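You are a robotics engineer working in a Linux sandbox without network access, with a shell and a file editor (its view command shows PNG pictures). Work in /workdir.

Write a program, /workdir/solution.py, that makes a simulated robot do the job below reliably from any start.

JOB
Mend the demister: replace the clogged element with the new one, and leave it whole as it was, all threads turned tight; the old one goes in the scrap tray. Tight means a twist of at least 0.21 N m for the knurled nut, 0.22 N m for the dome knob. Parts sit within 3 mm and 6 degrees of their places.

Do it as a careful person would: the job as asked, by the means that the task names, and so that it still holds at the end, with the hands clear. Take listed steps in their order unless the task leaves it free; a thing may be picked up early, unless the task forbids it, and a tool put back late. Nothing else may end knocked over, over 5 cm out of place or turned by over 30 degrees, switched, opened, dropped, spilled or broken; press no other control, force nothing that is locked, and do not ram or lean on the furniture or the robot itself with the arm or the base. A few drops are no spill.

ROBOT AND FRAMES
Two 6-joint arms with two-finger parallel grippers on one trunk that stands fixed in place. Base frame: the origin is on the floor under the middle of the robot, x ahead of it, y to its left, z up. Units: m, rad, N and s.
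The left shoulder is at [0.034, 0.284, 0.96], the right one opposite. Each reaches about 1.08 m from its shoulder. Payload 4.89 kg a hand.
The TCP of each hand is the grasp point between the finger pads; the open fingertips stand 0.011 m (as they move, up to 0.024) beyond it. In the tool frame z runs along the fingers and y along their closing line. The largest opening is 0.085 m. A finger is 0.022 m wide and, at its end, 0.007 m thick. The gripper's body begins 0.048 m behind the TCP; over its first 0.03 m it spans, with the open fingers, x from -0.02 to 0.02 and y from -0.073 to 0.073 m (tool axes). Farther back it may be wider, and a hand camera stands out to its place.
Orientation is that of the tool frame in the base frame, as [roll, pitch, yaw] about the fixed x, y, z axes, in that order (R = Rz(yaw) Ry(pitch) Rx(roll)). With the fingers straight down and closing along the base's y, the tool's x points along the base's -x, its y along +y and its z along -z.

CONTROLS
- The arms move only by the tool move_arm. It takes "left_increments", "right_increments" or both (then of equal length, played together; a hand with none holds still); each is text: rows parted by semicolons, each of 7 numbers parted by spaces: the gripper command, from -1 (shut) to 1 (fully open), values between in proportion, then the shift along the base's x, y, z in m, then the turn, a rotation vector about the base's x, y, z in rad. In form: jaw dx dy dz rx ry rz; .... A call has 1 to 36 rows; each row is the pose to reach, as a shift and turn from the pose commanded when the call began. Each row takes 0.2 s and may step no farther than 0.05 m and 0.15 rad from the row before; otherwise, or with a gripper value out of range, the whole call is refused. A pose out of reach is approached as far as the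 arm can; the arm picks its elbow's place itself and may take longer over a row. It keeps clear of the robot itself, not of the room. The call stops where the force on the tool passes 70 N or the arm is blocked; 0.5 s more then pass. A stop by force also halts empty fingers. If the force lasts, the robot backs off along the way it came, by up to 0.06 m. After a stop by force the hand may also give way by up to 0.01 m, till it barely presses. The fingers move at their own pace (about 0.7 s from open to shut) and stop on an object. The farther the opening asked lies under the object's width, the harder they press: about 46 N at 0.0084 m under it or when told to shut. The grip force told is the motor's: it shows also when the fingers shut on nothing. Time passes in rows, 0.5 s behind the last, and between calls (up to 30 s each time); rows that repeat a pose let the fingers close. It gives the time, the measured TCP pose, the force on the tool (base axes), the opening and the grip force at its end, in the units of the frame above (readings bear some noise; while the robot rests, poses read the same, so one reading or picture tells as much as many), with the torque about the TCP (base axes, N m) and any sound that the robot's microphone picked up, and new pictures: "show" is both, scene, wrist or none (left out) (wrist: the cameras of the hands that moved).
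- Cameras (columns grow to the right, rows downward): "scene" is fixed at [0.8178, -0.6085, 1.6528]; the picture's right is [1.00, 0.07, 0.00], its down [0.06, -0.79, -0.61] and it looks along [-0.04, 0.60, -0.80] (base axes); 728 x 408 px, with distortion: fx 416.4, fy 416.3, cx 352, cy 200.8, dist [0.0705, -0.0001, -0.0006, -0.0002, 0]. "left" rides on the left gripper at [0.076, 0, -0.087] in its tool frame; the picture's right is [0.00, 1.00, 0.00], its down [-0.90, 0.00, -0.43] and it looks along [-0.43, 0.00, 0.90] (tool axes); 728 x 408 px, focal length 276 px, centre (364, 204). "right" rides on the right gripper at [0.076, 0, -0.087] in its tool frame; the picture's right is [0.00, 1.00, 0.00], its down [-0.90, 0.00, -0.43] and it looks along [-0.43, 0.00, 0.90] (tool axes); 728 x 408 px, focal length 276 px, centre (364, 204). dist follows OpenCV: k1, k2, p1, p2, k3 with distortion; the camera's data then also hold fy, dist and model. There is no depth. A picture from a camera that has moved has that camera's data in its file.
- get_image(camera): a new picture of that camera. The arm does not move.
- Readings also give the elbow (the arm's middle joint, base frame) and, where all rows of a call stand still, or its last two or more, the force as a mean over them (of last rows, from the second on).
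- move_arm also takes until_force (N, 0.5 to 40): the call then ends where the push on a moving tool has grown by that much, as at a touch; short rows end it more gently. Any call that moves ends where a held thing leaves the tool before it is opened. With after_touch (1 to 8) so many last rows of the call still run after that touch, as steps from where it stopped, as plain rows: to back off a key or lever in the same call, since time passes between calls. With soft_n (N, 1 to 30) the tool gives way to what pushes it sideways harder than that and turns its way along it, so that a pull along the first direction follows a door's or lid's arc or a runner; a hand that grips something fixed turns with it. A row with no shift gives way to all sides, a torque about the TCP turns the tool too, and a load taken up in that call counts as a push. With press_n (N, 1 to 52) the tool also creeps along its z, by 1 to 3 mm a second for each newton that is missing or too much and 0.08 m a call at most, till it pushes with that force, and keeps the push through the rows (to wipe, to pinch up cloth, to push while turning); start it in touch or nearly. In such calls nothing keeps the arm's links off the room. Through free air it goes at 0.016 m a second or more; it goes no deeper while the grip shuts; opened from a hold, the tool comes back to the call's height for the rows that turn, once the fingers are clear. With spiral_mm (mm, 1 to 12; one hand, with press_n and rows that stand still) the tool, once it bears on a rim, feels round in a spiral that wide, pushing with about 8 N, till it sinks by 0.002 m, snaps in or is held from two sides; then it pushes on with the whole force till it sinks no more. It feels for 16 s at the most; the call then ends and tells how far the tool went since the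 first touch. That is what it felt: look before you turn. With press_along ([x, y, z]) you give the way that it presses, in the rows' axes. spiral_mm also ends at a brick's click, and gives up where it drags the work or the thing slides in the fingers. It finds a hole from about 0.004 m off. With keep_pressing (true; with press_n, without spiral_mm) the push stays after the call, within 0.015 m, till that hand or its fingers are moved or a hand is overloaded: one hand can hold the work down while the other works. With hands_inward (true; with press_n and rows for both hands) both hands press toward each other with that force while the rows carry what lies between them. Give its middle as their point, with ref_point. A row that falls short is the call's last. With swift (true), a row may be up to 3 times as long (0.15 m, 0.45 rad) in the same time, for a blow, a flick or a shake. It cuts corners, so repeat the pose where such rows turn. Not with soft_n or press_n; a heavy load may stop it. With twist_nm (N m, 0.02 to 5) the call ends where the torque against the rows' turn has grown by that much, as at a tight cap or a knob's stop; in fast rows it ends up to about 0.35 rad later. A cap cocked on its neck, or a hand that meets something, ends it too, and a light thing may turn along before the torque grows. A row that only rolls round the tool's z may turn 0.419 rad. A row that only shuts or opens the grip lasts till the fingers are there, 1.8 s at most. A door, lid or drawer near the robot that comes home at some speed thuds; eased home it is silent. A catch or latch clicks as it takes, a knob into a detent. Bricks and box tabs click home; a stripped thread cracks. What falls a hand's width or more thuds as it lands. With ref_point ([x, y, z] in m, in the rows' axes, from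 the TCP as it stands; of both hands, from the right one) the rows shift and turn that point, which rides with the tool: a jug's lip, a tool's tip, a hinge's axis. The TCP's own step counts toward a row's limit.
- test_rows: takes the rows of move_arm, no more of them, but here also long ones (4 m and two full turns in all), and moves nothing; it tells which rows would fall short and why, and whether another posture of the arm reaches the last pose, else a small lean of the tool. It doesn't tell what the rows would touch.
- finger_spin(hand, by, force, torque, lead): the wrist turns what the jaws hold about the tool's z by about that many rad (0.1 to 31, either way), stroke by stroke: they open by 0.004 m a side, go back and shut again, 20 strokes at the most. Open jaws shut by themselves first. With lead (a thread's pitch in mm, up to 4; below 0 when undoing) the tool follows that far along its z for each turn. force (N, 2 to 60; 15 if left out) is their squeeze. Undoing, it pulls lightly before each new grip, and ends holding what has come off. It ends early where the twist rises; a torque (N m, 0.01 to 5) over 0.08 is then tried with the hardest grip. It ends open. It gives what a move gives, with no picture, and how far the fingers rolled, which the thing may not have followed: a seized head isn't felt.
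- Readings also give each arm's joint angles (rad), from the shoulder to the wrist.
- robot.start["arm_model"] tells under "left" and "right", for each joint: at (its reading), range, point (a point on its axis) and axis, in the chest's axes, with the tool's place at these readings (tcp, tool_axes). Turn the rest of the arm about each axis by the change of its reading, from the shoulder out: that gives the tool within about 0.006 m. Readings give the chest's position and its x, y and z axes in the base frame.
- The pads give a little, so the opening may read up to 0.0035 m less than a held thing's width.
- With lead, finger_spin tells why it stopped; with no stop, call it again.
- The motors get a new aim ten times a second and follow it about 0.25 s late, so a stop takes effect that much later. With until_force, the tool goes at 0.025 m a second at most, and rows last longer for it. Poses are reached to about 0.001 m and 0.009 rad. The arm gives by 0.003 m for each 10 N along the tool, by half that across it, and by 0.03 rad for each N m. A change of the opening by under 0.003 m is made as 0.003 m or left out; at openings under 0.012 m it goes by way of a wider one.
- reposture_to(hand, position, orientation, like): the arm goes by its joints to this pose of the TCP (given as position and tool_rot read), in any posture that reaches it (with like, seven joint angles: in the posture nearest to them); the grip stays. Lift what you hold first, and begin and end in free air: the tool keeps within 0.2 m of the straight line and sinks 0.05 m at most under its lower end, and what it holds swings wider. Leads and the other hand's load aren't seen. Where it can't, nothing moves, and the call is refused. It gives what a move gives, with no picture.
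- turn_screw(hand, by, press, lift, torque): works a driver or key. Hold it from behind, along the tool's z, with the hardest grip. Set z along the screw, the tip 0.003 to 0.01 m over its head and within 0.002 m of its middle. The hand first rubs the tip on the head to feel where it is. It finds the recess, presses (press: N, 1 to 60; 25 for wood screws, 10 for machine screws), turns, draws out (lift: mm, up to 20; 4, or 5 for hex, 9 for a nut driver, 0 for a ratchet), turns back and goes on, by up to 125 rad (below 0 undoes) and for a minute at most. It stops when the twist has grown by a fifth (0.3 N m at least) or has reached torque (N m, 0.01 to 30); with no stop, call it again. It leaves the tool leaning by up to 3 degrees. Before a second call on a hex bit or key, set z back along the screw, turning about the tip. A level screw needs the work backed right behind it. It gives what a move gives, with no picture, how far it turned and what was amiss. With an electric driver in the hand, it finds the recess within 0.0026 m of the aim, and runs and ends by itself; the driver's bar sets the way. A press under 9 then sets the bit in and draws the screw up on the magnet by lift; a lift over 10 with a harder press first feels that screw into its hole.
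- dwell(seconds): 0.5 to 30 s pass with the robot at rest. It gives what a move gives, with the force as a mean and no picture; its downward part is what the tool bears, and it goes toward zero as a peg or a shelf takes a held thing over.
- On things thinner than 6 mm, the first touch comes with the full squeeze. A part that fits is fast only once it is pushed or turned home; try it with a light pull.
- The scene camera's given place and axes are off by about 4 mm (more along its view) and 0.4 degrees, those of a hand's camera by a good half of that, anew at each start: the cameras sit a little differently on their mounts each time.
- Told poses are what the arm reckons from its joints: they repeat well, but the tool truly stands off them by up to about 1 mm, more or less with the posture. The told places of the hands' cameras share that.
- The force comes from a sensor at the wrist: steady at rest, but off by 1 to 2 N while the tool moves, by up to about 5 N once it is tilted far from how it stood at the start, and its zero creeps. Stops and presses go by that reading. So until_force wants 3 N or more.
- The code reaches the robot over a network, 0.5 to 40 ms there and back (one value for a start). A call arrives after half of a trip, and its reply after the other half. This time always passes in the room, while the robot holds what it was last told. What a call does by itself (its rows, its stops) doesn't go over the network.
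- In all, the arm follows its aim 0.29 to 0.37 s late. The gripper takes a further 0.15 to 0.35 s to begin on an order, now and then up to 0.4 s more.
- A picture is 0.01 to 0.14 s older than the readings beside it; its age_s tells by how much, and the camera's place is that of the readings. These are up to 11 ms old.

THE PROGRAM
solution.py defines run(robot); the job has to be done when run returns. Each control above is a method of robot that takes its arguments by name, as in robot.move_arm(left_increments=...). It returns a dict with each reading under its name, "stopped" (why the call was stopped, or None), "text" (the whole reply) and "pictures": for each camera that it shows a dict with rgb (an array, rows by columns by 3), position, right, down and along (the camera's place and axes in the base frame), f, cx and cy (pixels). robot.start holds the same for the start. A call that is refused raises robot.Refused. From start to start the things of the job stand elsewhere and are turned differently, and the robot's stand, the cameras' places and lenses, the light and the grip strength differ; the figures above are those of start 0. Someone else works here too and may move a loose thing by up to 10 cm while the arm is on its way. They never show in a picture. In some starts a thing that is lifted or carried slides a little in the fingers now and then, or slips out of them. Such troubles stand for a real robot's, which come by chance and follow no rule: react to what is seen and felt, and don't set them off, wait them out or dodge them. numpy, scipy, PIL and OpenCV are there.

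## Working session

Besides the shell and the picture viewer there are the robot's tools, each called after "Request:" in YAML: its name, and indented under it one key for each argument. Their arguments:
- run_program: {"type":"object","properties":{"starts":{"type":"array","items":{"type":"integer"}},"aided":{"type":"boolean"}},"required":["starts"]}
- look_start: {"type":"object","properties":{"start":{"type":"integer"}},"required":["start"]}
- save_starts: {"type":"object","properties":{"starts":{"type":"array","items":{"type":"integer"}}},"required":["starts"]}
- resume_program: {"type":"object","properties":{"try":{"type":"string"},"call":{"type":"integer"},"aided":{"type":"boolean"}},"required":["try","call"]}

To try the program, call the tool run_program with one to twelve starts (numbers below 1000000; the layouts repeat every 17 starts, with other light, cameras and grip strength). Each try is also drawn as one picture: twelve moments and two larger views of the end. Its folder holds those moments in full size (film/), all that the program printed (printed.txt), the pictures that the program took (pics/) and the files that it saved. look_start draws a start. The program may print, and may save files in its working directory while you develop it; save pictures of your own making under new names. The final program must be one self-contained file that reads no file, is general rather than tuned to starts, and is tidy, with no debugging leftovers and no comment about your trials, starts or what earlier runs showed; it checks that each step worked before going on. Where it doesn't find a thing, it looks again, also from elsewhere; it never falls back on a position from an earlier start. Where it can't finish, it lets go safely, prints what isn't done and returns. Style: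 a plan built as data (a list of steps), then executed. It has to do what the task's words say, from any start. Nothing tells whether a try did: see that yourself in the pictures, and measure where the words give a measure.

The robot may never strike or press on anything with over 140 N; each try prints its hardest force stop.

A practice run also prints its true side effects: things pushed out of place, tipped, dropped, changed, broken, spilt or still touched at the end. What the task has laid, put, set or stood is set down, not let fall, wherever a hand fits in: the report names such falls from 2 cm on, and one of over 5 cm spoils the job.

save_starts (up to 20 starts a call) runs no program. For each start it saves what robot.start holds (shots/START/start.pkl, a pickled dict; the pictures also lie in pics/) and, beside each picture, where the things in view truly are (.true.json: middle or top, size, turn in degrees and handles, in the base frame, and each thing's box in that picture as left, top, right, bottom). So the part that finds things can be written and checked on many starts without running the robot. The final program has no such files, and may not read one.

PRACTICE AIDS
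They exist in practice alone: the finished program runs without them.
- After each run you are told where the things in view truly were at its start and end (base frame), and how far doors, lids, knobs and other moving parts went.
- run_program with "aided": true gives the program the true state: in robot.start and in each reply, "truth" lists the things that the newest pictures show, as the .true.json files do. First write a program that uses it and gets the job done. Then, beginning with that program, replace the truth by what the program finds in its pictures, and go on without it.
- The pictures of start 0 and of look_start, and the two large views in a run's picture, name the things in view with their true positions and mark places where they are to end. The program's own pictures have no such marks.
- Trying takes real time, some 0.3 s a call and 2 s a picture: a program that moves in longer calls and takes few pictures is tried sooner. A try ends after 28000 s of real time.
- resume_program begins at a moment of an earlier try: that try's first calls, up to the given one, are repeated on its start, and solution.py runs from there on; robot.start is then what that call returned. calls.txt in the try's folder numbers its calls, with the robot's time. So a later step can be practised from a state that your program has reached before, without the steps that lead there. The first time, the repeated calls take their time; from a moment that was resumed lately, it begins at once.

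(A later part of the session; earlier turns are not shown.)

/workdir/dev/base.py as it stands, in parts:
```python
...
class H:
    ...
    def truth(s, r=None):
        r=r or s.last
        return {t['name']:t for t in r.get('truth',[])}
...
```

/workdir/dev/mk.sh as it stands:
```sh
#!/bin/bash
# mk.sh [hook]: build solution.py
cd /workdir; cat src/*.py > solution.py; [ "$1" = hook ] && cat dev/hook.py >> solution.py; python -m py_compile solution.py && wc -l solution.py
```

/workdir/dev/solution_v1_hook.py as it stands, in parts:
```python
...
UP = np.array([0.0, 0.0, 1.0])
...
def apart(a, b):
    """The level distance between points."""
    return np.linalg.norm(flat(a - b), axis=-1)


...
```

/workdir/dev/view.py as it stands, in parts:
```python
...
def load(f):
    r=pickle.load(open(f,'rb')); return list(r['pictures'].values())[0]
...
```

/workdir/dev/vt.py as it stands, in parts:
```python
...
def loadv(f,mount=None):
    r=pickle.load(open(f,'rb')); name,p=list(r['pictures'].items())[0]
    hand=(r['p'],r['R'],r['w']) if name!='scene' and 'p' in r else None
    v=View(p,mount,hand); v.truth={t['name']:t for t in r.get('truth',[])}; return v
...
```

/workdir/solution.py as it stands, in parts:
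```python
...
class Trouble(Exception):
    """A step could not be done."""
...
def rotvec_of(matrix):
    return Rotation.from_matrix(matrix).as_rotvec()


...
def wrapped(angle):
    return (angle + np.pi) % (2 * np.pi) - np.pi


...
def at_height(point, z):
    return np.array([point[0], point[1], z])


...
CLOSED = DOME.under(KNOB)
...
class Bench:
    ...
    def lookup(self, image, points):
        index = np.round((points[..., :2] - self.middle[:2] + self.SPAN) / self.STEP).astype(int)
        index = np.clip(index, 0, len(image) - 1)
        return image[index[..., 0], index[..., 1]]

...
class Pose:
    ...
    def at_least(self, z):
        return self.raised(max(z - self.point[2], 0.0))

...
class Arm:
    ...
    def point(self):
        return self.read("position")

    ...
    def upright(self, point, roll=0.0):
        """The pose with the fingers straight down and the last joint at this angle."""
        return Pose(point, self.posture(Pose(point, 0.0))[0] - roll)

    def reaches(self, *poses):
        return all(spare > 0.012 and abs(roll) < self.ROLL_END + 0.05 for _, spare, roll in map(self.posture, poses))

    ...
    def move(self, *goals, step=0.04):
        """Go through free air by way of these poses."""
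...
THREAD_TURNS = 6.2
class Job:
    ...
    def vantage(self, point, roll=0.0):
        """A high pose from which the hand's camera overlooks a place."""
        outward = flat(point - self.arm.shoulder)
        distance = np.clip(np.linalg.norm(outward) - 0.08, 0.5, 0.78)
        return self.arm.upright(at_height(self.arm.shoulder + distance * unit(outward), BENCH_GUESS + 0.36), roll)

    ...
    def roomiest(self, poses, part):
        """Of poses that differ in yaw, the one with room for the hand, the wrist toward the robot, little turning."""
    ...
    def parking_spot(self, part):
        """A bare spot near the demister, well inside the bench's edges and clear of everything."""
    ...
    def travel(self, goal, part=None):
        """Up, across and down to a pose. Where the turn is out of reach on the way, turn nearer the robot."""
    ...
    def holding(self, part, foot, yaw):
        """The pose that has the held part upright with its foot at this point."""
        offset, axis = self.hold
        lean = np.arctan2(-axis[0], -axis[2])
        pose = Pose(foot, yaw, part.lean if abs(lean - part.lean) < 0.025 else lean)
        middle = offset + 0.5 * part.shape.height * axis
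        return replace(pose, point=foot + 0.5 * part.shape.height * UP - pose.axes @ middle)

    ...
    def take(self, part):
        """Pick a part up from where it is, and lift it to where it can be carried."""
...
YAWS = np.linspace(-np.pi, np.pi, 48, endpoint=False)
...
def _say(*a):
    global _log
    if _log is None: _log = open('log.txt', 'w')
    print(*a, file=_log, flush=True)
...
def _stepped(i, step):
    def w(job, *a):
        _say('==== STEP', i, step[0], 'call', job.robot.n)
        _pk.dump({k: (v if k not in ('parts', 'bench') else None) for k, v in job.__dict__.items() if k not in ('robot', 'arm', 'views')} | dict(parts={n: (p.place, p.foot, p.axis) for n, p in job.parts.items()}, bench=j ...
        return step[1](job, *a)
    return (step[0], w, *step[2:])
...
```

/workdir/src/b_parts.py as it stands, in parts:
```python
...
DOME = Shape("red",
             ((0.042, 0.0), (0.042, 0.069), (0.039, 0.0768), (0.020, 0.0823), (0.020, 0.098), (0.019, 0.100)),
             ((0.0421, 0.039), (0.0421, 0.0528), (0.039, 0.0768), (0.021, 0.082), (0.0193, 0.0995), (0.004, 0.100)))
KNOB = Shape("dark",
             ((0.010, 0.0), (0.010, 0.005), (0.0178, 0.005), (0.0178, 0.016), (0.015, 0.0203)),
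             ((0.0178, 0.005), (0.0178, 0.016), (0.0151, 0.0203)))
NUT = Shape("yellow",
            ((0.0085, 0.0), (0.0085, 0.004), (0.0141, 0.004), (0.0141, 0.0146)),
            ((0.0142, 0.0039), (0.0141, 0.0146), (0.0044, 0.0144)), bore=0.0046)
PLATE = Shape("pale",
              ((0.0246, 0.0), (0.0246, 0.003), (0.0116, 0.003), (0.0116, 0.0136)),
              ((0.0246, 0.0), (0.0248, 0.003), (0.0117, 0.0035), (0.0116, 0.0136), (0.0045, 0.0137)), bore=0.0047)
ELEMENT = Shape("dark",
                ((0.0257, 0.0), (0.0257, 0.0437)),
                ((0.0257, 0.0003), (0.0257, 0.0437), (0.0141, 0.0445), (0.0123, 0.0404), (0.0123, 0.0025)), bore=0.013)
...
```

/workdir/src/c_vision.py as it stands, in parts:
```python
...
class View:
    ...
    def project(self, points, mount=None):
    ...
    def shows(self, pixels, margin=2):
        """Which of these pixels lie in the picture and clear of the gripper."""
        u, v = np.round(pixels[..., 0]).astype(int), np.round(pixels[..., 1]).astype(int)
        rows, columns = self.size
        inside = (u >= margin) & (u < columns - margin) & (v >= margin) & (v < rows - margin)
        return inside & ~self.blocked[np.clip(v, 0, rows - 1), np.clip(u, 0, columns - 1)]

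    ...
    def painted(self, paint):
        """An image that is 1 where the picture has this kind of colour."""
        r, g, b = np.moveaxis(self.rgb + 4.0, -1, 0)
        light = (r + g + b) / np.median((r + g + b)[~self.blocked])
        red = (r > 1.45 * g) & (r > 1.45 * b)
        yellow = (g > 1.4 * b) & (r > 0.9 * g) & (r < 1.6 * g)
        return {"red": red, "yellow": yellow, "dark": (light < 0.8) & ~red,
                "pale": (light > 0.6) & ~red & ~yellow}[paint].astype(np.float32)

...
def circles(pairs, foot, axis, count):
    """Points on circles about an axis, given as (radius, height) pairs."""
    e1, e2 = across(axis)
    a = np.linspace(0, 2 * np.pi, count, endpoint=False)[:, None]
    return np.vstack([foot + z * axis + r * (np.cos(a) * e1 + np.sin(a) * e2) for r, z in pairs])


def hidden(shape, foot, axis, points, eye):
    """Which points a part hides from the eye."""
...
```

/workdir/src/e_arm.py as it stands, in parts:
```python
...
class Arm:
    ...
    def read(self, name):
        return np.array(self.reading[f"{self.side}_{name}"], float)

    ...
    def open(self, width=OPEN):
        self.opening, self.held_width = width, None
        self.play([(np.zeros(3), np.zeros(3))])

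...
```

View /workdir/pics/m.png

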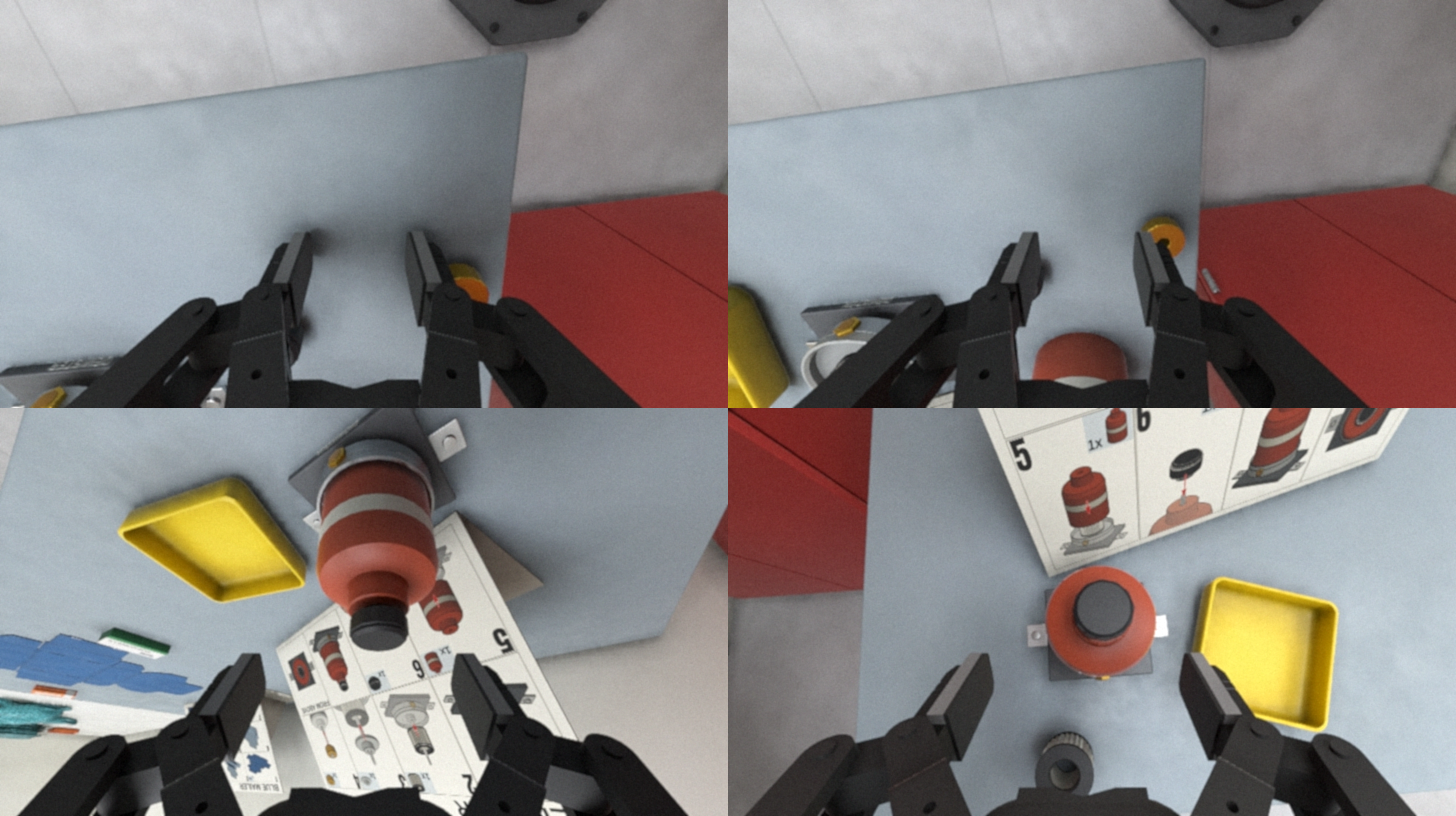

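```bash
cd /workdir && cat > dev/t13.py <<'EOF'
exec(open('/workdir/dev/vt.py').read())
SH={'knurled nut':NUT,'filter dome':DOME,'dome knob':KNOB,'clamp plate':PLATE,'element':ELEMENT}
for run in sorted(glob.glob('runs/01[25]_*')):
    acc={k:[] for k in list(SH)+['bench']}
    for f in sorted(glob.glob(run+'/v*.pkl')):
        r=pickle.load(open(f,'rb'))
        if 'right' not in r['pictures'] or not any(w in r['where'] for w in('check_hold','reach_for','release')): continue
        v=loadv(f,r['mount'])
        for name,S in SH.items():
            t=v.truth.get(name)
            if not t or t['tilt']>3 or np.linalg.norm(np.array(t['centre'])-r['p'])>0.11 or apart(np.array(t['centre']),r['p'])>0.01: continue
            foot=np.array(t['centre'])-S.height/2*UP
            ring={'knurled nut':(0.01,0.0146),'filter dome':(0.03,0.08),'dome knob':(0.01,0.02),'clamp plate':(0.02,0.003),'element':(0.02,0.044)}[name]
            P=circles([ring],foot,UP,24); px=v.project(P); ok=v.shows(px)&~hidden(S,foot,UP,P+0.0005*UP,v.position)
            if name=='clamp plate' and foot[2]>0.8 and foot[2]<0.82 or name=='filter dome' and 'dome knob' in v.truth and apart(np.array(v.truth['dome knob']['centre']),foot)<0.01: continue
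            if name=='element' and abs(foot[2]-0.768)<0.003: continue
            acc[name]+=list(v.read(px[ok]))
        if 'release' in r['where']: acc['bench']+=list(v.rgb[~v.blocked][::300])
    out=run[-7:]
    for k in ('bench','knurled nut','filter dome','clamp plate'):
        if not acc[k]: continue
        c=np.array(acc[k])+4; rg=np.percentile(c[:,0]/c[:,1],[5,50,95]); gb=np.percentile(c[:,1]/c[:,2],[5,50,95])
        out+=' | %s rg %.2f-%.2f gb %.2f-%.2f'%(k[-5:],rg[0],rg[2],gb[0],gb[2]) if k!='bench' else ' | bench rg %.2f gb %.2f'%(rg[1],gb[1])
    print(out)
EOF
python dev/t13.py
```

```text
start34 | bench rg 0.95 gb 0.95 | d nut rg 1.10-1.27 gb 1.17-2.87 |  dome rg 1.51-2.23 gb 1.08-1.34
start36 | bench rg 0.97 gb 1.01 | d nut rg 1.28-2.19 gb 1.37-3.42 |  dome rg 1.63-2.31 gb 1.17-1.45 | plate rg 1.00-1.04 gb 1.02-1.06
start38 | bench rg 0.98 gb 0.98 | d nut rg 1.25-1.76 gb 2.57-3.31 |  dome rg 1.54-2.30 gb 1.08-1.39 | plate rg 0.97-1.00 gb 0.97-1.01
start45 | bench rg 0.99 gb 0.98 | d nut rg 1.01-2.12 gb 1.29-3.59 |  dome rg 1.52-2.32 gb 1.09-1.38 | plate rg 0.98-1.35 gb 0.97-1.01
start51 | bench rg 1.01 gb 1.00 | d nut rg 1.08-2.23 gb 1.18-3.49 |  dome rg 1.74-2.36 gb 1.17-1.42 | plate rg 1.04-1.08 gb 1.01-1.05
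start52 | bench rg 0.91 gb 0.91 | d nut rg 1.18-1.98 gb 1.11-3.16 |  dome rg 1.56-2.34 gb 1.03-1.33 | plate rg 0.93-1.00 gb 0.91-0.97
start54 | bench rg 0.93 gb 0.91 | d nut rg 1.20-2.09 gb 1.10-3.06 |  dome rg 1.61-2.25 gb 1.04-1.28 | plate rg 0.96-1.06 gb 0.91-0.96
start55 | bench rg 0.99 gb 0.99 | d nut rg 1.17-2.01 gb 1.18-3.19 |  dome rg 1.68-2.21 gb 1.12-1.36 | plate rg 0.98-1.01 gb 0.97-1.02
start56 | bench rg 0.99 gb 0.98 | d nut rg 1.06-1.90 gb 1.68-3.76 |  dome rg 1.69-2.39 gb 1.12-1.40 | plate rg 1.00-1.09 gb 0.98-1.04
start57 | bench rg 0.95 gb 0.96 | d nut rg 1.08-2.10 gb 1.15-3.22 |  dome rg 1.63-2.21 gb 1.11-1.34 | plate rg 0.99-1.03 gb 0.97-1.00
start58 | bench rg 1.11 gb 1.06 | d nut rg 1.25-2.13 gb 1.45-4.07 |  dome rg 1.77-2.57 gb 1.20-1.54
start59 | bench rg 1.01 gb 1.03 | d nut rg 1.29-2.30 gb 1.24-4.17 |  dome rg 1.76-2.40 gb 1.20-1.52 | plate rg 1.04-1.29 gb 1.04-1.10
start60 | bench rg 0.95 gb 0.98 | d nut rg 1.08-2.03 gb 1.15-3.32 |  dome rg 1.64-2.20 gb 1.14-1.38 | plate rg 0.98-1.11 gb 0.99-1.03
start63 | bench rg 0.97 gb 0.98 | d nut rg 1.09-1.54 gb 1.90-3.41 |  dome rg 1.62-2.22 gb 1.10-1.36 | plate rg 0.98-1.04 gb 0.98-1.04
start64 | bench rg 0.98 gb 0.95 | d nut rg 1.18-1.64 gb 2.28-3.34 |  dome rg 1.70-2.26 gb 1.10-1.33 | plate rg 0.98-1.13 gb 0.95-1.00
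start65 | bench rg 0.96 gb 0.96 | d nut rg 1.09-2.13 gb 1.15-3.09 |  dome rg 1.61-2.22 gb 1.10-1.34 | plate rg 1.00-1.04 gb 0.97-1.01
```

```bash
cd /workdir && python - <<'EOF'
p='src/c_vision.py'; s=open(p).read()
s=s.replace("""        red = (r > 1.45 * g) & (r > 1.45 * b)
        yellow = (g > 1.4 * b) & (r > 0.9 * g) & (r < 1.6 * g)
""","""        yellow = (r > 0.9 * g) & (g > np.where(r < 1.5 * g, 1.4, 1.7) * b)
        red = (r > 1.45 * g) & (r > 1.45 * b) & ~yellow
""")
open(p,'w').write(s)
EOF
cat > dev/drops.py <<'EOF'

# ======================= drop experiment
def _drop(job, part):
    rng = np.random.default_rng(int(abs(job.cup[0] * 1e7 + job.cup[1] * 1e8)) + len(part.name) + job.robot.n)
    arm = job.arm
    spot = job.parking_spot(part)
    here = arm.pose
    pose = job.roomiest([job.holding(part, spot, yaw) for yaw in YAWS], part).at_least(arm.aim_point[2])
    pose = replace(pose, yaw=here.yaw + np.clip(wrapped(pose.yaw - here.yaw), -0.8, 0.8)) if arm.reaches(replace(pose, yaw=here.yaw)) else pose
    if part.name == 'new element':
        pose = replace(here, point=at_height(job.cup, here.point[2]))
    elif rng.random() < 0.5:
        arm.move(pose); here, pose = pose, here
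    way = arm.way(here, pose, 0.02)[:30]
    k = rng.integers(0, max(1, len(way) - 2))
    rows = [np.r_[-1 if i < k else 2 * (part.width + 0.012) / 0.085 - 1, p.point - arm.aim_point, rotvec_of(p.axes @ arm.aim_axes.T)] for i, p in enumerate(way[:k + 5])]
    arm.reading = job.robot.move_arm(right_increments='; '.join(' '.join('%.5f' % v for v in r) for r in rows))
    arm.aim_point, arm.aim_axes = arm.point, arm.axes
    arm.held_width = None
    arm.open(part.opening)
    _say('!!!! LET FALL', part.name, 'row', k, 'of', len(way), 'at', arm.point)
    part.place = 'lost'
    found = None
    name = {'dome': 'filter dome', 'new element': 'element'}.get(part.name, part.name)
    def note(out):
        nonlocal found
        for t in out['truth']:
            if t['name'] == name and 'centre' in t: found = t
    def drop_view(camera='right'):
        note(job.robot.get_image(camera=camera))
    drop_view()
    at = arm.point
    for roll in (0.0, 1.4):
        job.travel(job.vantage(at, roll)); drop_view()
    drop_view('scene')
    _say('!!!! LANDED', part.name, found, 'cup', job.cup, 'off', found and apart(np.array(found['centre']), job.cup))
    if found and found['centre'][2] > 0.7:
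        c = at_height(np.array(found['centre']), job.cup[2] + CLOSED.height + 0.042)
        if apart(c, job.cup) < 0.002: 
            part.place = 'demister'; part.foot = job.cup + (part.seat + THREAD_TURNS * part.pitch) * UP
            job.take(part); return _drop(job, part)
        if arm.reaches(arm.upright(c, 0.0)) and job.bench.lookup(job.bench.tall_gap, c) > 0.04:
            for roll in (2.1, 0.0, -2.1):
                job.travel(arm.upright(c, roll)); drop_view()
        if found['tilt'] < 3 and abs(found['foot_top_z'][0] - 0.74) < 0.002:
            part.place, part.foot, part.axis = 'bench', at_height(c, 0.74), UP
        else:
            part.place, part.foot, part.axis = 'bench', at_height(c, 0.74), UP
            if apart(c, job.cup) < 0.06: raise Trouble('in the way')
PLAN = PLAN[:4] + [_stepped(4 + i, (n, Job.transfer, n, _drop)) for i, n in enumerate(["dome knob", "dome", "knurled nut", "clamp plate", "clogged element", "new element"])]
EOF
dev/mk.sh hook; cat dev/drops.py >> solution.py; python -m py_compile solution.py
```

```text
1207 solution.py
```

Request:
run_program:
  starts: [68,69,70,71,72,73,74,76,77,78,83,84]
  aided: true

```text
start 68: the program ran to its end; ended at 381 s after 200 calls; force stops 0; side effects: mf spent on the floor; mf plate on the floor; mf knob on the floor; mf spent was dropped, not set down; mf nut was dropped, not set down; mf cover was dropped, not set down; picture: runs/016_start68/film.png
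truly, at the start (base frame, m): element middle [0.864, -0.068, 0.762], turned 41.0 degrees; filter dome middle [0.764, -0.085, 0.818], turned -45.0 degrees; dome knob middle [0.764, -0.085, 0.878], turned -45.0 degrees; scrap tray top [0.874, -0.232, 0.744], turned -60.0 degrees; fire hose cabinet right door middle [0.533, 0.526, 1.1], turned to 0.0 degrees (shut 0.0, open 100.0)
truly, at the end (base frame, m): element middle [0.926, -0.071, 0.762], turned 135.0 degrees; filter dome middle [0.576, -0.077, 0.79], turned 153.0 degrees; knurled nut middle [0.68, 0.003, 0.747], turned -140.0 degrees; clogged element middle [0.135, -0.479, 0.026], turned 19.0 degrees; scrap tray top [0.874, -0.232, 0.744], turned -60.0 degrees; fire hose cabinet right door middle [0.533, 0.526, 1.1], turned to 0.0 degrees (shut 0.0, open 100.0); scrap tray middle [0.874, -0.232, 0.755], turned -60.0 degrees
truly, parts that move: fire hose cabinet right door turns from 0 (shut) to 100 (open) degrees: 0 at the start, 0 to 0 on the way, 0 at the end
Done: draw the left arm back.
Done: find the demister.
Done: measure the demister.
Done: find the new element and the tray.
Done: dome knob.
Done: dome.
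Done: knurled nut.
Done: clamp plate.
Done: clogged element.
Done: new element.

start 69: the program ran to its end; ended at 308 s after 150 calls; force stops 0; side effects: mf knob on the floor; picture: runs/016_start69/film.png
truly, at the start (base frame, m): element middle [0.742, -0.385, 0.762], turned -164.0 degrees; filter dome middle [0.728, -0.191, 0.818], turned -45.0 degrees; dome knob middle [0.728, -0.191, 0.878], turned -45.0 degrees; scrap tray top [0.947, -0.336, 0.744], turned -63.0 degrees; fire hose cabinet right door middle [0.498, 0.42, 1.1], turned to 0.0 degrees (shut 0.0, open 100.0)
truly, at the end (base frame, m): element middle [0.742, -0.385, 0.762], turned -164.0 degrees; clamp plate middle [0.729, -0.191, 0.819], turned -43.0 degrees; filter dome middle [0.686, -0.086, 0.784], turned 60.0 degrees; knurled nut middle [0.696, -0.168, 0.789], turned 140.0 degrees; clogged element middle [0.729, -0.191, 0.79], turned -43.0 degrees; fire hose cabinet right door middle [0.498, 0.42, 1.1], turned to 0.0 degrees (shut 0.0, open 100.0); scrap tray middle [0.947, -0.336, 0.755], turned -63.0 degrees; demister leaflet middle [1.028, -0.079, 0.873], turned -34.0 degrees
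truly, parts that move: fire hose cabinet right door turns from 0 (shut) to 100 (open) degrees: 0 at the start, 0 to 0 on the way, 0 at the end
Done: draw the left arm back.
Done: find the demister.
Done: measure the demister.
Done: find the new element and the tray.
Done: dome knob.
Done: dome.
Stopped: in the way. Not done: knurled nut; clamp plate; clogged element; new element.

start 70: the program ran to its end; ended at 441 s after 226 calls; force stops 0; side effects: mf spent was dropped, not set down; picture: runs/016_start70/film.png
truly, at the start (base frame, m): element middle [0.755, -0.217, 0.762], turned 129.0 degrees; filter dome middle [0.764, -0.085, 0.818], turned -45.0 degrees; dome knob middle [0.764, -0.085, 0.878], turned -45.0 degrees; scrap tray top [0.955, -0.124, 0.744], turned -59.0 degrees; fire hose cabinet right door middle [0.533, 0.526, 1.1], turned to 0.0 degrees (shut 0.0, open 100.0)
truly, at the end (base frame, m): element middle [0.772, -0.216, 0.766], turned -15.0 degrees; clamp plate middle [0.549, -0.096, 0.747], turned -101.0 degrees; filter dome middle [0.493, -0.046, 0.781], turned 87.0 degrees; knurled nut middle [0.573, -0.004, 0.747], turned -80.0 degrees; dome knob middle [0.687, -0.001, 0.75], turned -143.0 degrees; clogged element middle [0.845, -0.186, 0.762], turned 112.0 degrees; scrap tray top [0.955, -0.124, 0.744], turned -59.0 degrees; scrap tray middle [0.955, -0.124, 0.755], turned -59.0 degrees; fire hose cabinet right door middle [0.533, 0.526, 1.1], turned to 0.0 degrees (shut 0.0, open 100.0); demister leaflet middle [1.105, 0.072, 0.873], turned -30.0 degrees
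truly, parts that move: fire hose cabinet right door turns from 0 (shut) to 100 (open) degrees: 0 at the start, 0 to 0 on the way, 0 at the end
Done: draw the left arm back.
Done: find the demister.
Done: measure the demister.
Done: find the new element and the tray.
Done: dome knob.
Done: dome.
Done: knurled nut.
Done: clamp plate.
Done: clogged element.
Done: new element.

start 71: the program ran to its end; ended at 436 s after 220 calls; force stops 0; side effects: mf spent was dropped, not set down; mf cover was dropped, not set down; mf nut was dropped, not set down; picture: runs/016_start71/film.png
truly, at the start (base frame, m): element middle [0.813, -0.215, 0.762], turned 21.0 degrees; filter dome middle [0.764, -0.085, 0.818], turned -45.0 degrees; dome knob middle [0.764, -0.085, 0.878], turned -45.0 degrees; scrap tray top [0.926, -0.364, 0.744], turned -38.0 degrees; fire hose cabinet right door middle [0.533, 0.526, 1.1], turned to 0.0 degrees (shut 0.0, open 100.0)
truly, at the end (base frame, m): element middle [0.798, -0.198, 0.766], turned 30.0 degrees; clamp plate middle [0.675, -0.004, 0.747], turned 48.0 degrees; filter dome middle [0.159, 0.133, 0.096], turned -44.0 degrees; knurled nut middle [0.674, -0.105, 0.747], turned -37.0 degrees; dome knob middle [0.622, 0.087, 0.751], turned -145.0 degrees; clogged element middle [0.679, -0.054, 0.762], turned -59.0 degrees; scrap tray top [0.926, -0.364, 0.744], turned -38.0 degrees; scrap tray middle [0.926, -0.364, 0.755], turned -38.0 degrees; fire hose cabinet right door middle [0.533, 0.526, 1.1], turned to 0.0 degrees (shut 0.0, open 100.0); demister leaflet middle [1.024, 0.129, 0.873], turned -27.0 degrees
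truly, parts that move: fire hose cabinet right door turns from 0 (shut) to 100 (open) degrees: 0 at the start, 0 to 0 on the way, 0 at the end
Done: draw the left arm back.
Done: find the demister.
Done: measure the demister.
Done: find the new element and the tray.
Done: dome knob.
Done: dome.
Done: knurled nut.
Done: clamp plate.
Done: clogged element.
Done: new element.

start 72: the program ran to its end; ended at 426 s after 217 calls; force stops 0; side effects: mf cover on the floor; mf knob on the floor; mf spent was dropped, not set down; picture: runs/016_start72/film.png
truly, at the start (base frame, m): element middle [0.645, -0.217, 0.762], turned 14.0 degrees; filter dome middle [0.764, -0.156, 0.818], turned -45.0 degrees; dome knob middle [0.764, -0.156, 0.878], turned -45.0 degrees; scrap tray top [0.856, -0.298, 0.744], turned 117.0 degrees; fire hose cabinet right door middle [0.533, 0.455, 1.1], turned to 0.0 degrees (shut 0.0, open 100.0)
truly, at the end (base frame, m): element middle [0.706, -0.213, 0.762], turned 3.0 degrees; clamp plate middle [0.58, -0.04, 0.747], turned 121.0 degrees; filter dome middle [0.846, -0.486, 0.042], turned 16.0 degrees; knurled nut middle [0.495, -0.067, 0.747], turned -173.0 degrees; clogged element middle [0.695, -0.029, 0.762], turned -8.0 degrees; scrap tray top [0.856, -0.298, 0.744], turned 117.0 degrees; scrap tray middle [0.856, -0.298, 0.755], turned 117.0 degrees; demister leaflet middle [1.005, -0.093, 0.873], turned -29.0 degrees; fire hose cabinet right door middle [0.533, 0.455, 1.1], turned to 0.0 degrees (shut 0.0, open 100.0)
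truly, parts that move: fire hose cabinet right door turns from 0 (shut) to 100 (open) degrees: 0 at the start, 0 to 0 on the way, 0 at the end
Done: draw the left arm back.
Done: find the demister.
Done: measure the demister.
Done: find the new element and the tray.
Done: dome knob.
Done: dome.
Done: knurled nut.
Done: clamp plate.
Done: clogged element.
Done: new element.

start 73: the program ran to its end; ended at 422 s after 211 calls; force stops 0; side effects: mf cover on the floor; mf nut on the floor; mf spent was dropped, not set down; picture: runs/016_start73/film.png
truly, at the start (base frame, m): element middle [0.657, -0.131, 0.762], turned -56.0 degrees; filter dome middle [0.764, -0.085, 0.818], turned -45.0 degrees; dome knob middle [0.764, -0.085, 0.878], turned -45.0 degrees; scrap tray top [1.0, -0.226, 0.744], turned 123.0 degrees
truly, at the end (base frame, m): element middle [0.69, -0.138, 0.762], turned -33.0 degrees; clamp plate middle [0.793, -0.226, 0.747], turned -60.0 degrees; filter dome middle [0.147, -0.921, 0.05], turned -130.0 degrees; dome knob middle [0.633, 0.01, 0.751], turned -88.0 degrees; clogged element middle [0.634, -0.078, 0.762], turned -41.0 degrees; scrap tray top [1.0, -0.226, 0.744], turned 123.0 degrees; scrap tray middle [1.0, -0.226, 0.755], turned 123.0 degrees; fire hose cabinet right door middle [0.533, 0.526, 1.1], turned to 0.0 degrees (shut 0.0, open 100.0); demister leaflet middle [1.084, 0.051, 0.873], turned -35.0 degrees
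truly, parts that move: fire hose cabinet right door turns from 0 (shut) to 100 (open) degrees: 0 at the start, 0 to 0 on the way, 0 at the end
Done: draw the left arm back.
Done: find the demister.
Done: measure the demister.
Done: find the new element and the tray.
Done: dome knob.
Done: dome.
Done: knurled nut.
Done: clamp plate.
Done: clogged element.
Done: new element.

start 74: the program ran to its end; ended at 437 s after 218 calls; force stops 0; side effects: mf nut on the floor; mf spent was dropped, not set down; picture: runs/016_start74/film.png
truly, at the start (base frame, m): element middle [0.681, -0.219, 0.762], turned 123.0 degrees; filter dome middle [0.728, -0.12, 0.818], turned -45.0 degrees; dome knob middle [0.728, -0.12, 0.878], turned -45.0 degrees; scrap tray top [0.925, -0.356, 0.744], turned -15.0 degrees; fire hose cabinet right door middle [0.498, 0.491, 1.1], turned to 0.0 degrees (shut 0.0, open 100.0)
truly, at the end (base frame, m): element middle [0.642, -0.231, 0.762], turned 125.0 degrees; clamp plate middle [0.626, -0.117, 0.747], turned -50.0 degrees; filter dome middle [0.77, -0.251, 0.79], turned -58.0 degrees; dome knob middle [0.652, -0.038, 0.75], turned -148.0 degrees; clogged element middle [0.688, 0.012, 0.762], turned -35.0 degrees; scrap tray top [0.925, -0.356, 0.744], turned -15.0 degrees; scrap tray middle [0.925, -0.356, 0.755], turned -15.0 degrees; fire hose cabinet right door middle [0.498, 0.491, 1.1], turned to 0.0 degrees (shut 0.0, open 100.0)
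truly, parts that move: fire hose cabinet right door turns from 0 (shut) to 100 (open) degrees: 0 at the start, 0 to 0 on the way, 0 at the end
Done: draw the left arm back.
Done: find the demister.
Done: measure the demister.
Done: find the new element and the tray.
Done: dome knob.
Done: dome.
Done: knurled nut.
Done: clamp plate.
Done: clogged element.
Done: new element.

start 76: the program ran to its end; ended at 421 s after 216 calls; force stops 0; side effects: mf plate on the floor; mf cover on the floor; mf spent was dropped, not set down; picture: runs/016_start76/film.png
truly, at the start (base frame, m): element middle [0.699, -0.133, 0.762], turned 55.0 degrees; filter dome middle [0.799, -0.05, 0.818], turned -45.0 degrees; dome knob middle [0.799, -0.05, 0.878], turned -45.0 degrees; scrap tray top [0.95, -0.168, 0.744], turned 2.0 degrees; fire hose cabinet right door middle [0.569, 0.561, 1.1], turned to 0.0 degrees (shut 0.0, open 100.0)
truly, at the end (base frame, m): element middle [0.74, -0.111, 0.762], turned 47.0 degrees; clamp plate middle [0.265, -0.046, 0.007], turned 11.0 degrees; filter dome middle [0.609, 0.113, 0.042], turned 46.0 degrees; knurled nut middle [0.782, -0.16, 0.747], turned 136.0 degrees; dome knob middle [0.686, -0.038, 0.75], turned 168.0 degrees; clogged element middle [0.692, 0.044, 0.762], turned -30.0 degrees; scrap tray top [0.95, -0.168, 0.744], turned 2.0 degrees; scrap tray middle [0.95, -0.168, 0.755], turned 2.0 degrees; fire hose cabinet right door middle [0.569, 0.561, 1.1], turned to 0.0 degrees (shut 0.0, open 100.0)
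truly, parts that move: fire hose cabinet right door turns from 0 (shut) to 100 (open) degrees: 0 at the start, 0 to 0 on the way, 0 at the end
Done: draw the left arm back.
Done: find the demister.
Done: measure the demister.
Done: find the new element and the tray.
Done: dome knob.
Done: dome.
Done: knurled nut.
Done: clamp plate.
Done: clogged element.
Done: new element.

start 77: the program ran to its end; ended at 441 s after 227 calls; force stops 0; side effects: mf cover on the floor; mf nut on the floor; mf spent was dropped, not set down; mf nut was dropped, not set down; mf cover was dropped, not set down; picture: runs/016_start77/film.png
truly, at the start (base frame, m): element middle [0.839, -0.303, 0.762], turned -105.0 degrees; filter dome middle [0.764, -0.156, 0.818], turned -45.0 degrees; dome knob middle [0.764, -0.156, 0.878], turned -45.0 degrees; scrap tray top [0.967, -0.385, 0.744], turned -29.0 degrees; fire hose cabinet right door middle [0.533, 0.455, 1.1], turned to 0.0 degrees (shut 0.0, open 100.0)
truly, at the end (base frame, m): element middle [0.817, -0.271, 0.762], turned 157.0 degrees; clamp plate middle [0.721, 0.007, 0.747], turned -75.0 degrees; filter dome middle [-0.048, -0.299, 0.042], turned -89.0 degrees; dome knob middle [0.684, -0.103, 0.75], turned -79.0 degrees; clogged element middle [0.583, -0.111, 0.762], turned -7.0 degrees; scrap tray top [0.967, -0.385, 0.744], turned -29.0 degrees; scrap tray middle [0.967, -0.385, 0.755], turned -29.0 degrees; fire hose cabinet right door middle [0.533, 0.455, 1.1], turned to 0.0 degrees (shut 0.0, open 100.0); demister leaflet middle [1.052, -0.056, 0.873], turned -40.0 degrees
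truly, parts that move: fire hose cabinet right door turns from 0 (shut) to 100 (open) degrees: 0 at the start, 0 to 0 on the way, 0 at the end
Done: draw the left arm back.
Done: find the demister.
Done: measure the demister.
Done: find the new element and the tray.
Done: dome knob.
Done: dome.
The knurled nut: it slipped out of the fingers; looking for it.
Done: knurled nut.
Done: clamp plate.
Done: clogged element.
Done: new element.

start 78: the program ran to its end; ended at 423 s after 211 calls; force stops 0; side effects: mf cover on the floor; mf knob on the floor; mf spent was dropped, not set down; picture: runs/016_start78/film.png
truly, at the start (base frame, m): element middle [0.829, -0.29, 0.762], turned 121.0 degrees; filter dome middle [0.834, -0.085, 0.818], turned -45.0 degrees; dome knob middle [0.834, -0.085, 0.878], turned -45.0 degrees; scrap tray top [0.974, -0.232, 0.744], turned 139.0 degrees; fire hose cabinet right door middle [0.604, 0.526, 1.1], turned to 0.0 degrees (shut 0.0, open 100.0)
truly, at the end (base frame, m): element middle [0.84, -0.253, 0.762], turned 116.0 degrees; clamp plate middle [0.714, 0.025, 0.747], turned -37.0 degrees; filter dome middle [0.104, 0.877, 0.042], turned -160.0 degrees; knurled nut middle [0.701, -0.057, 0.747], turned 174.0 degrees; clogged element middle [0.681, 0.005, 0.766], turned 18.0 degrees; scrap tray top [0.974, -0.232, 0.744], turned 139.0 degrees; scrap tray middle [0.974, -0.232, 0.755], turned 139.0 degrees; fire hose cabinet right door middle [0.604, 0.526, 1.1], turned to 0.0 degrees (shut 0.0, open 100.0); demister leaflet middle [1.043, 0.113, 0.873], turned -58.0 degrees
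truly, parts that move: fire hose cabinet right door turns from 0 (shut) to 100 (open) degrees: 0 at the start, 0 to 0 on the way, 0 at the end
Done: draw the left arm back.
Done: find the demister.
Done: measure the demister.
Done: find the new element and the tray.
Done: dome knob.
Done: dome.
Done: knurled nut.
Done: clamp plate.
Done: clogged element.
Done: new element.

start 83: the program ran to its end; ended at 209 s after 105 calls; force stops 0; side effects: none; picture: runs/016_start83/film.png
truly, at the start (base frame, m): element middle [0.811, -0.348, 0.762], turned -167.0 degrees; filter dome middle [0.728, -0.191, 0.818], turned -45.0 degrees; dome knob middle [0.728, -0.191, 0.878], turned -45.0 degrees; scrap tray top [0.958, -0.411, 0.744], turned -62.0 degrees; fire hose cabinet right door middle [0.498, 0.42, 1.1], turned to 0.0 degrees (shut 0.0, open 100.0)
truly, at the end (base frame, m): element middle [0.811, -0.348, 0.762], turned -167.0 degrees; filter dome middle [0.727, -0.191, 0.824], turned -37.0 degrees; dome knob middle [0.699, 0.114, 0.751], turned 133.0 degrees; scrap tray top [0.958, -0.411, 0.744], turned -62.0 degrees; fire hose cabinet right door middle [0.498, 0.42, 1.1], turned to 0.0 degrees (shut 0.0, open 100.0)
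truly, parts that move: fire hose cabinet right door turns from 0 (shut) to 100 (open) degrees: 0 at the start, 0 to 0 on the way, 0 at the end
Done: draw the left arm back.
Done: find the demister.
Done: measure the demister.
Done: find the new element and the tray.
Done: dome knob.
Stopped: the dome was not found. Not done: dome; knurled nut; clamp plate; clogged element; new element.

start 84: the program ran to its end; ended at 186 s after 93 calls; force stops 0; side effects: mf knob on the floor; picture: runs/016_start84/film.png
truly, at the start (base frame, m): element middle [0.83, -0.208, 0.762], turned 17.0 degrees; filter dome middle [0.799, -0.049, 0.818], turned -45.0 degrees; dome knob middle [0.799, -0.049, 0.878], turned -45.0 degrees; scrap tray top [0.999, -0.286, 0.744], turned -27.0 degrees; fire hose cabinet right door middle [0.568, 0.561, 1.1], turned to 0.0 degrees (shut 0.0, open 100.0)
truly, at the end (base frame, m): element middle [0.83, -0.208, 0.762], turned 17.0 degrees; filter dome middle [0.786, -0.036, 0.84], turned -20.0 degrees; dome knob middle [-0.418, 0.324, 0.011], turned 164.0 degrees; clogged element middle [0.799, -0.05, 0.79], turned -45.0 degrees; scrap tray top [0.999, -0.286, 0.744], turned -27.0 degrees; scrap tray middle [0.999, -0.286, 0.755], turned -27.0 degrees; demister leaflet middle [1.159, 0.029, 0.873], turned -64.0 degrees; fire hose cabinet right door middle [0.568, 0.561, 1.1], turned to 0.0 degrees (shut 0.0, open 100.0)
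truly, parts that move: fire hose cabinet right door turns from 0 (shut) to 100 (open) degrees: 0 at the start, 0 to 0 on the way, 0 at the end
Done: draw the left arm back.
Done: find the demister.
Done: measure the demister.
Done: find the new element and the tray.
Done: dome knob.
Stopped: in the way. Not done: dome; knurled nut; clamp plate; clogged element; new element.
```

```bash
cd /workdir && ls -la . src dev && cat dev/mk.sh && wc -l src/*.py
```

```text
.:
total 96
drwxr-xr-x  9 agent agent  4096 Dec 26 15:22 .
drwxr-xr-x 22 root  root   4096 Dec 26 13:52 ..
drwxr-xr-x  2 agent agent  4096 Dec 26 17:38 __pycache__
drwxr-xr-x  2 agent agent  4096 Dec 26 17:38 dev
drwxr-xr-x  2 agent agent  4096 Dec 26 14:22 pics
drwxr-xr-x 53 agent agent  4096 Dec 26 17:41 runs
drwxr-xr-x 19 agent agent  4096 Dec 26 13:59 shots
-rw-r--r--  1 agent agent 60114 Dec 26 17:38 solution.py
drwxr-xr-x  2 agent agent  4096 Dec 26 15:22 src
drwxr-xr-x  3 agent agent  4096 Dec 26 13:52 start0

dev:
total 184
drwxr-xr-x 2 agent agent  4096 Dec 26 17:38 .
drwxr-xr-x 9 agent agent  4096 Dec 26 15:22 ..
-rw-r--r-- 1 agent agent  3330 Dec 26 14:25 base.py
-rw-r--r-- 1 agent agent  1958 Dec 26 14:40 cal.pkl
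-rw-r--r-- 1 agent agent  2855 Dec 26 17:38 drops.py
-rw-r--r-- 1 agent agent   468 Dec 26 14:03 e1.py
-rw-r--r-- 1 agent agent  3510 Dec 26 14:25 e2.py
-rw-r--r-- 1 agent agent   976 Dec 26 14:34 e3.py
-rw-r--r-- 1 agent agent  2187 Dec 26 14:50 e4.py
-rw-r--r-- 1 agent agent   474 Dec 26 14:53 e5.py
-rw-r--r-- 1 agent agent  1642 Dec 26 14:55 e6.py
-rw-r--r-- 1 agent agent  2328 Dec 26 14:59 e7.py
-rw-r--r-- 1 agent agent   911 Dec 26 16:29 e8.py
-rw-r--r-- 1 agent agent  3786 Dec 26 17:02 hook.py
-rw-r--r-- 1 agent agent   196 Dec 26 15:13 m2.pkl
-rwxr-xr-x 1 agent agent   192 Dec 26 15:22 mk.sh
-rw-r--r-- 1 agent agent   474 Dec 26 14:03 mont.py
-rw-r--r-- 1 agent agent 55486 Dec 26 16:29 solution_v1_hook.py
-rw-r--r-- 1 agent agent   734 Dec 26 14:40 t1.py
-rw-r--r-- 1 agent agent  1102 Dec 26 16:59 t10.py
-rw-r--r-- 1 agent agent  3362 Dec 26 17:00 t11.py
-rw-r--r-- 1 agent agent   168 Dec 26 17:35 t12.py
-rw-r--r-- 1 agent agent  1764 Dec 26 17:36 t13.py
-rw-r--r-- 1 agent agent  2251 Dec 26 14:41 t2.py
-rw-r--r-- 1 agent agent  2184 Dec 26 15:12 t3.py
-rw-r--r-- 1 agent agent  1427 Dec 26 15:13 t4.py
-rw-r--r-- 1 agent agent   696 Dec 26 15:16 t5.py
-rw-r--r-- 1 agent agent  1584 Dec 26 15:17 t6.py
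-rw-r--r-- 1 agent agent   964 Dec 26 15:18 t7.py
-rw-r--r-- 1 agent agent  2174 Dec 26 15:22 t8.py
-rw-r--r-- 1 agent agent   721 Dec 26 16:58 t9.py
-rw-r--r-- 1 agent agent   917 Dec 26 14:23 view.py
-rw-r--r-- 1 agent agent  1201 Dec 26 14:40 vt.py

src:
total 72
drwxr-xr-x 2 agent agent  4096 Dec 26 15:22 .
drwxr-xr-x 9 agent agent  4096 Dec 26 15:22 ..
-rw-r--r-- 1 agent agent  1450 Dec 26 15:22 a_head.py
-rw-r--r-- 1 agent agent  2166 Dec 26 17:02 b_parts.py
-rw-r--r-- 1 agent agent 11587 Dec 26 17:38 c_vision.py
-rw-r--r-- 1 agent agent  5334 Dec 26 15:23 d_find.py
-rw-r--r-- 1 agent agent  7962 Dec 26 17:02 e_arm.py
-rw-r--r-- 1 agent agent 24974 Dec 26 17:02 f_job.py
#!/bin/bash
# mk.sh [hook]: build solution.py
cd /workdir; cat src/*.py > solution.py; [ "$1" = hook ] && cat dev/hook.py >> solution.py; python -m py_compile solution.py && wc -l solution.py
   64 src/a_head.py
   51 src/b_parts.py
  219 src/c_vision.py
  101 src/d_find.py
  172 src/e_arm.py
  531 src/f_job.py
 1138 total
```

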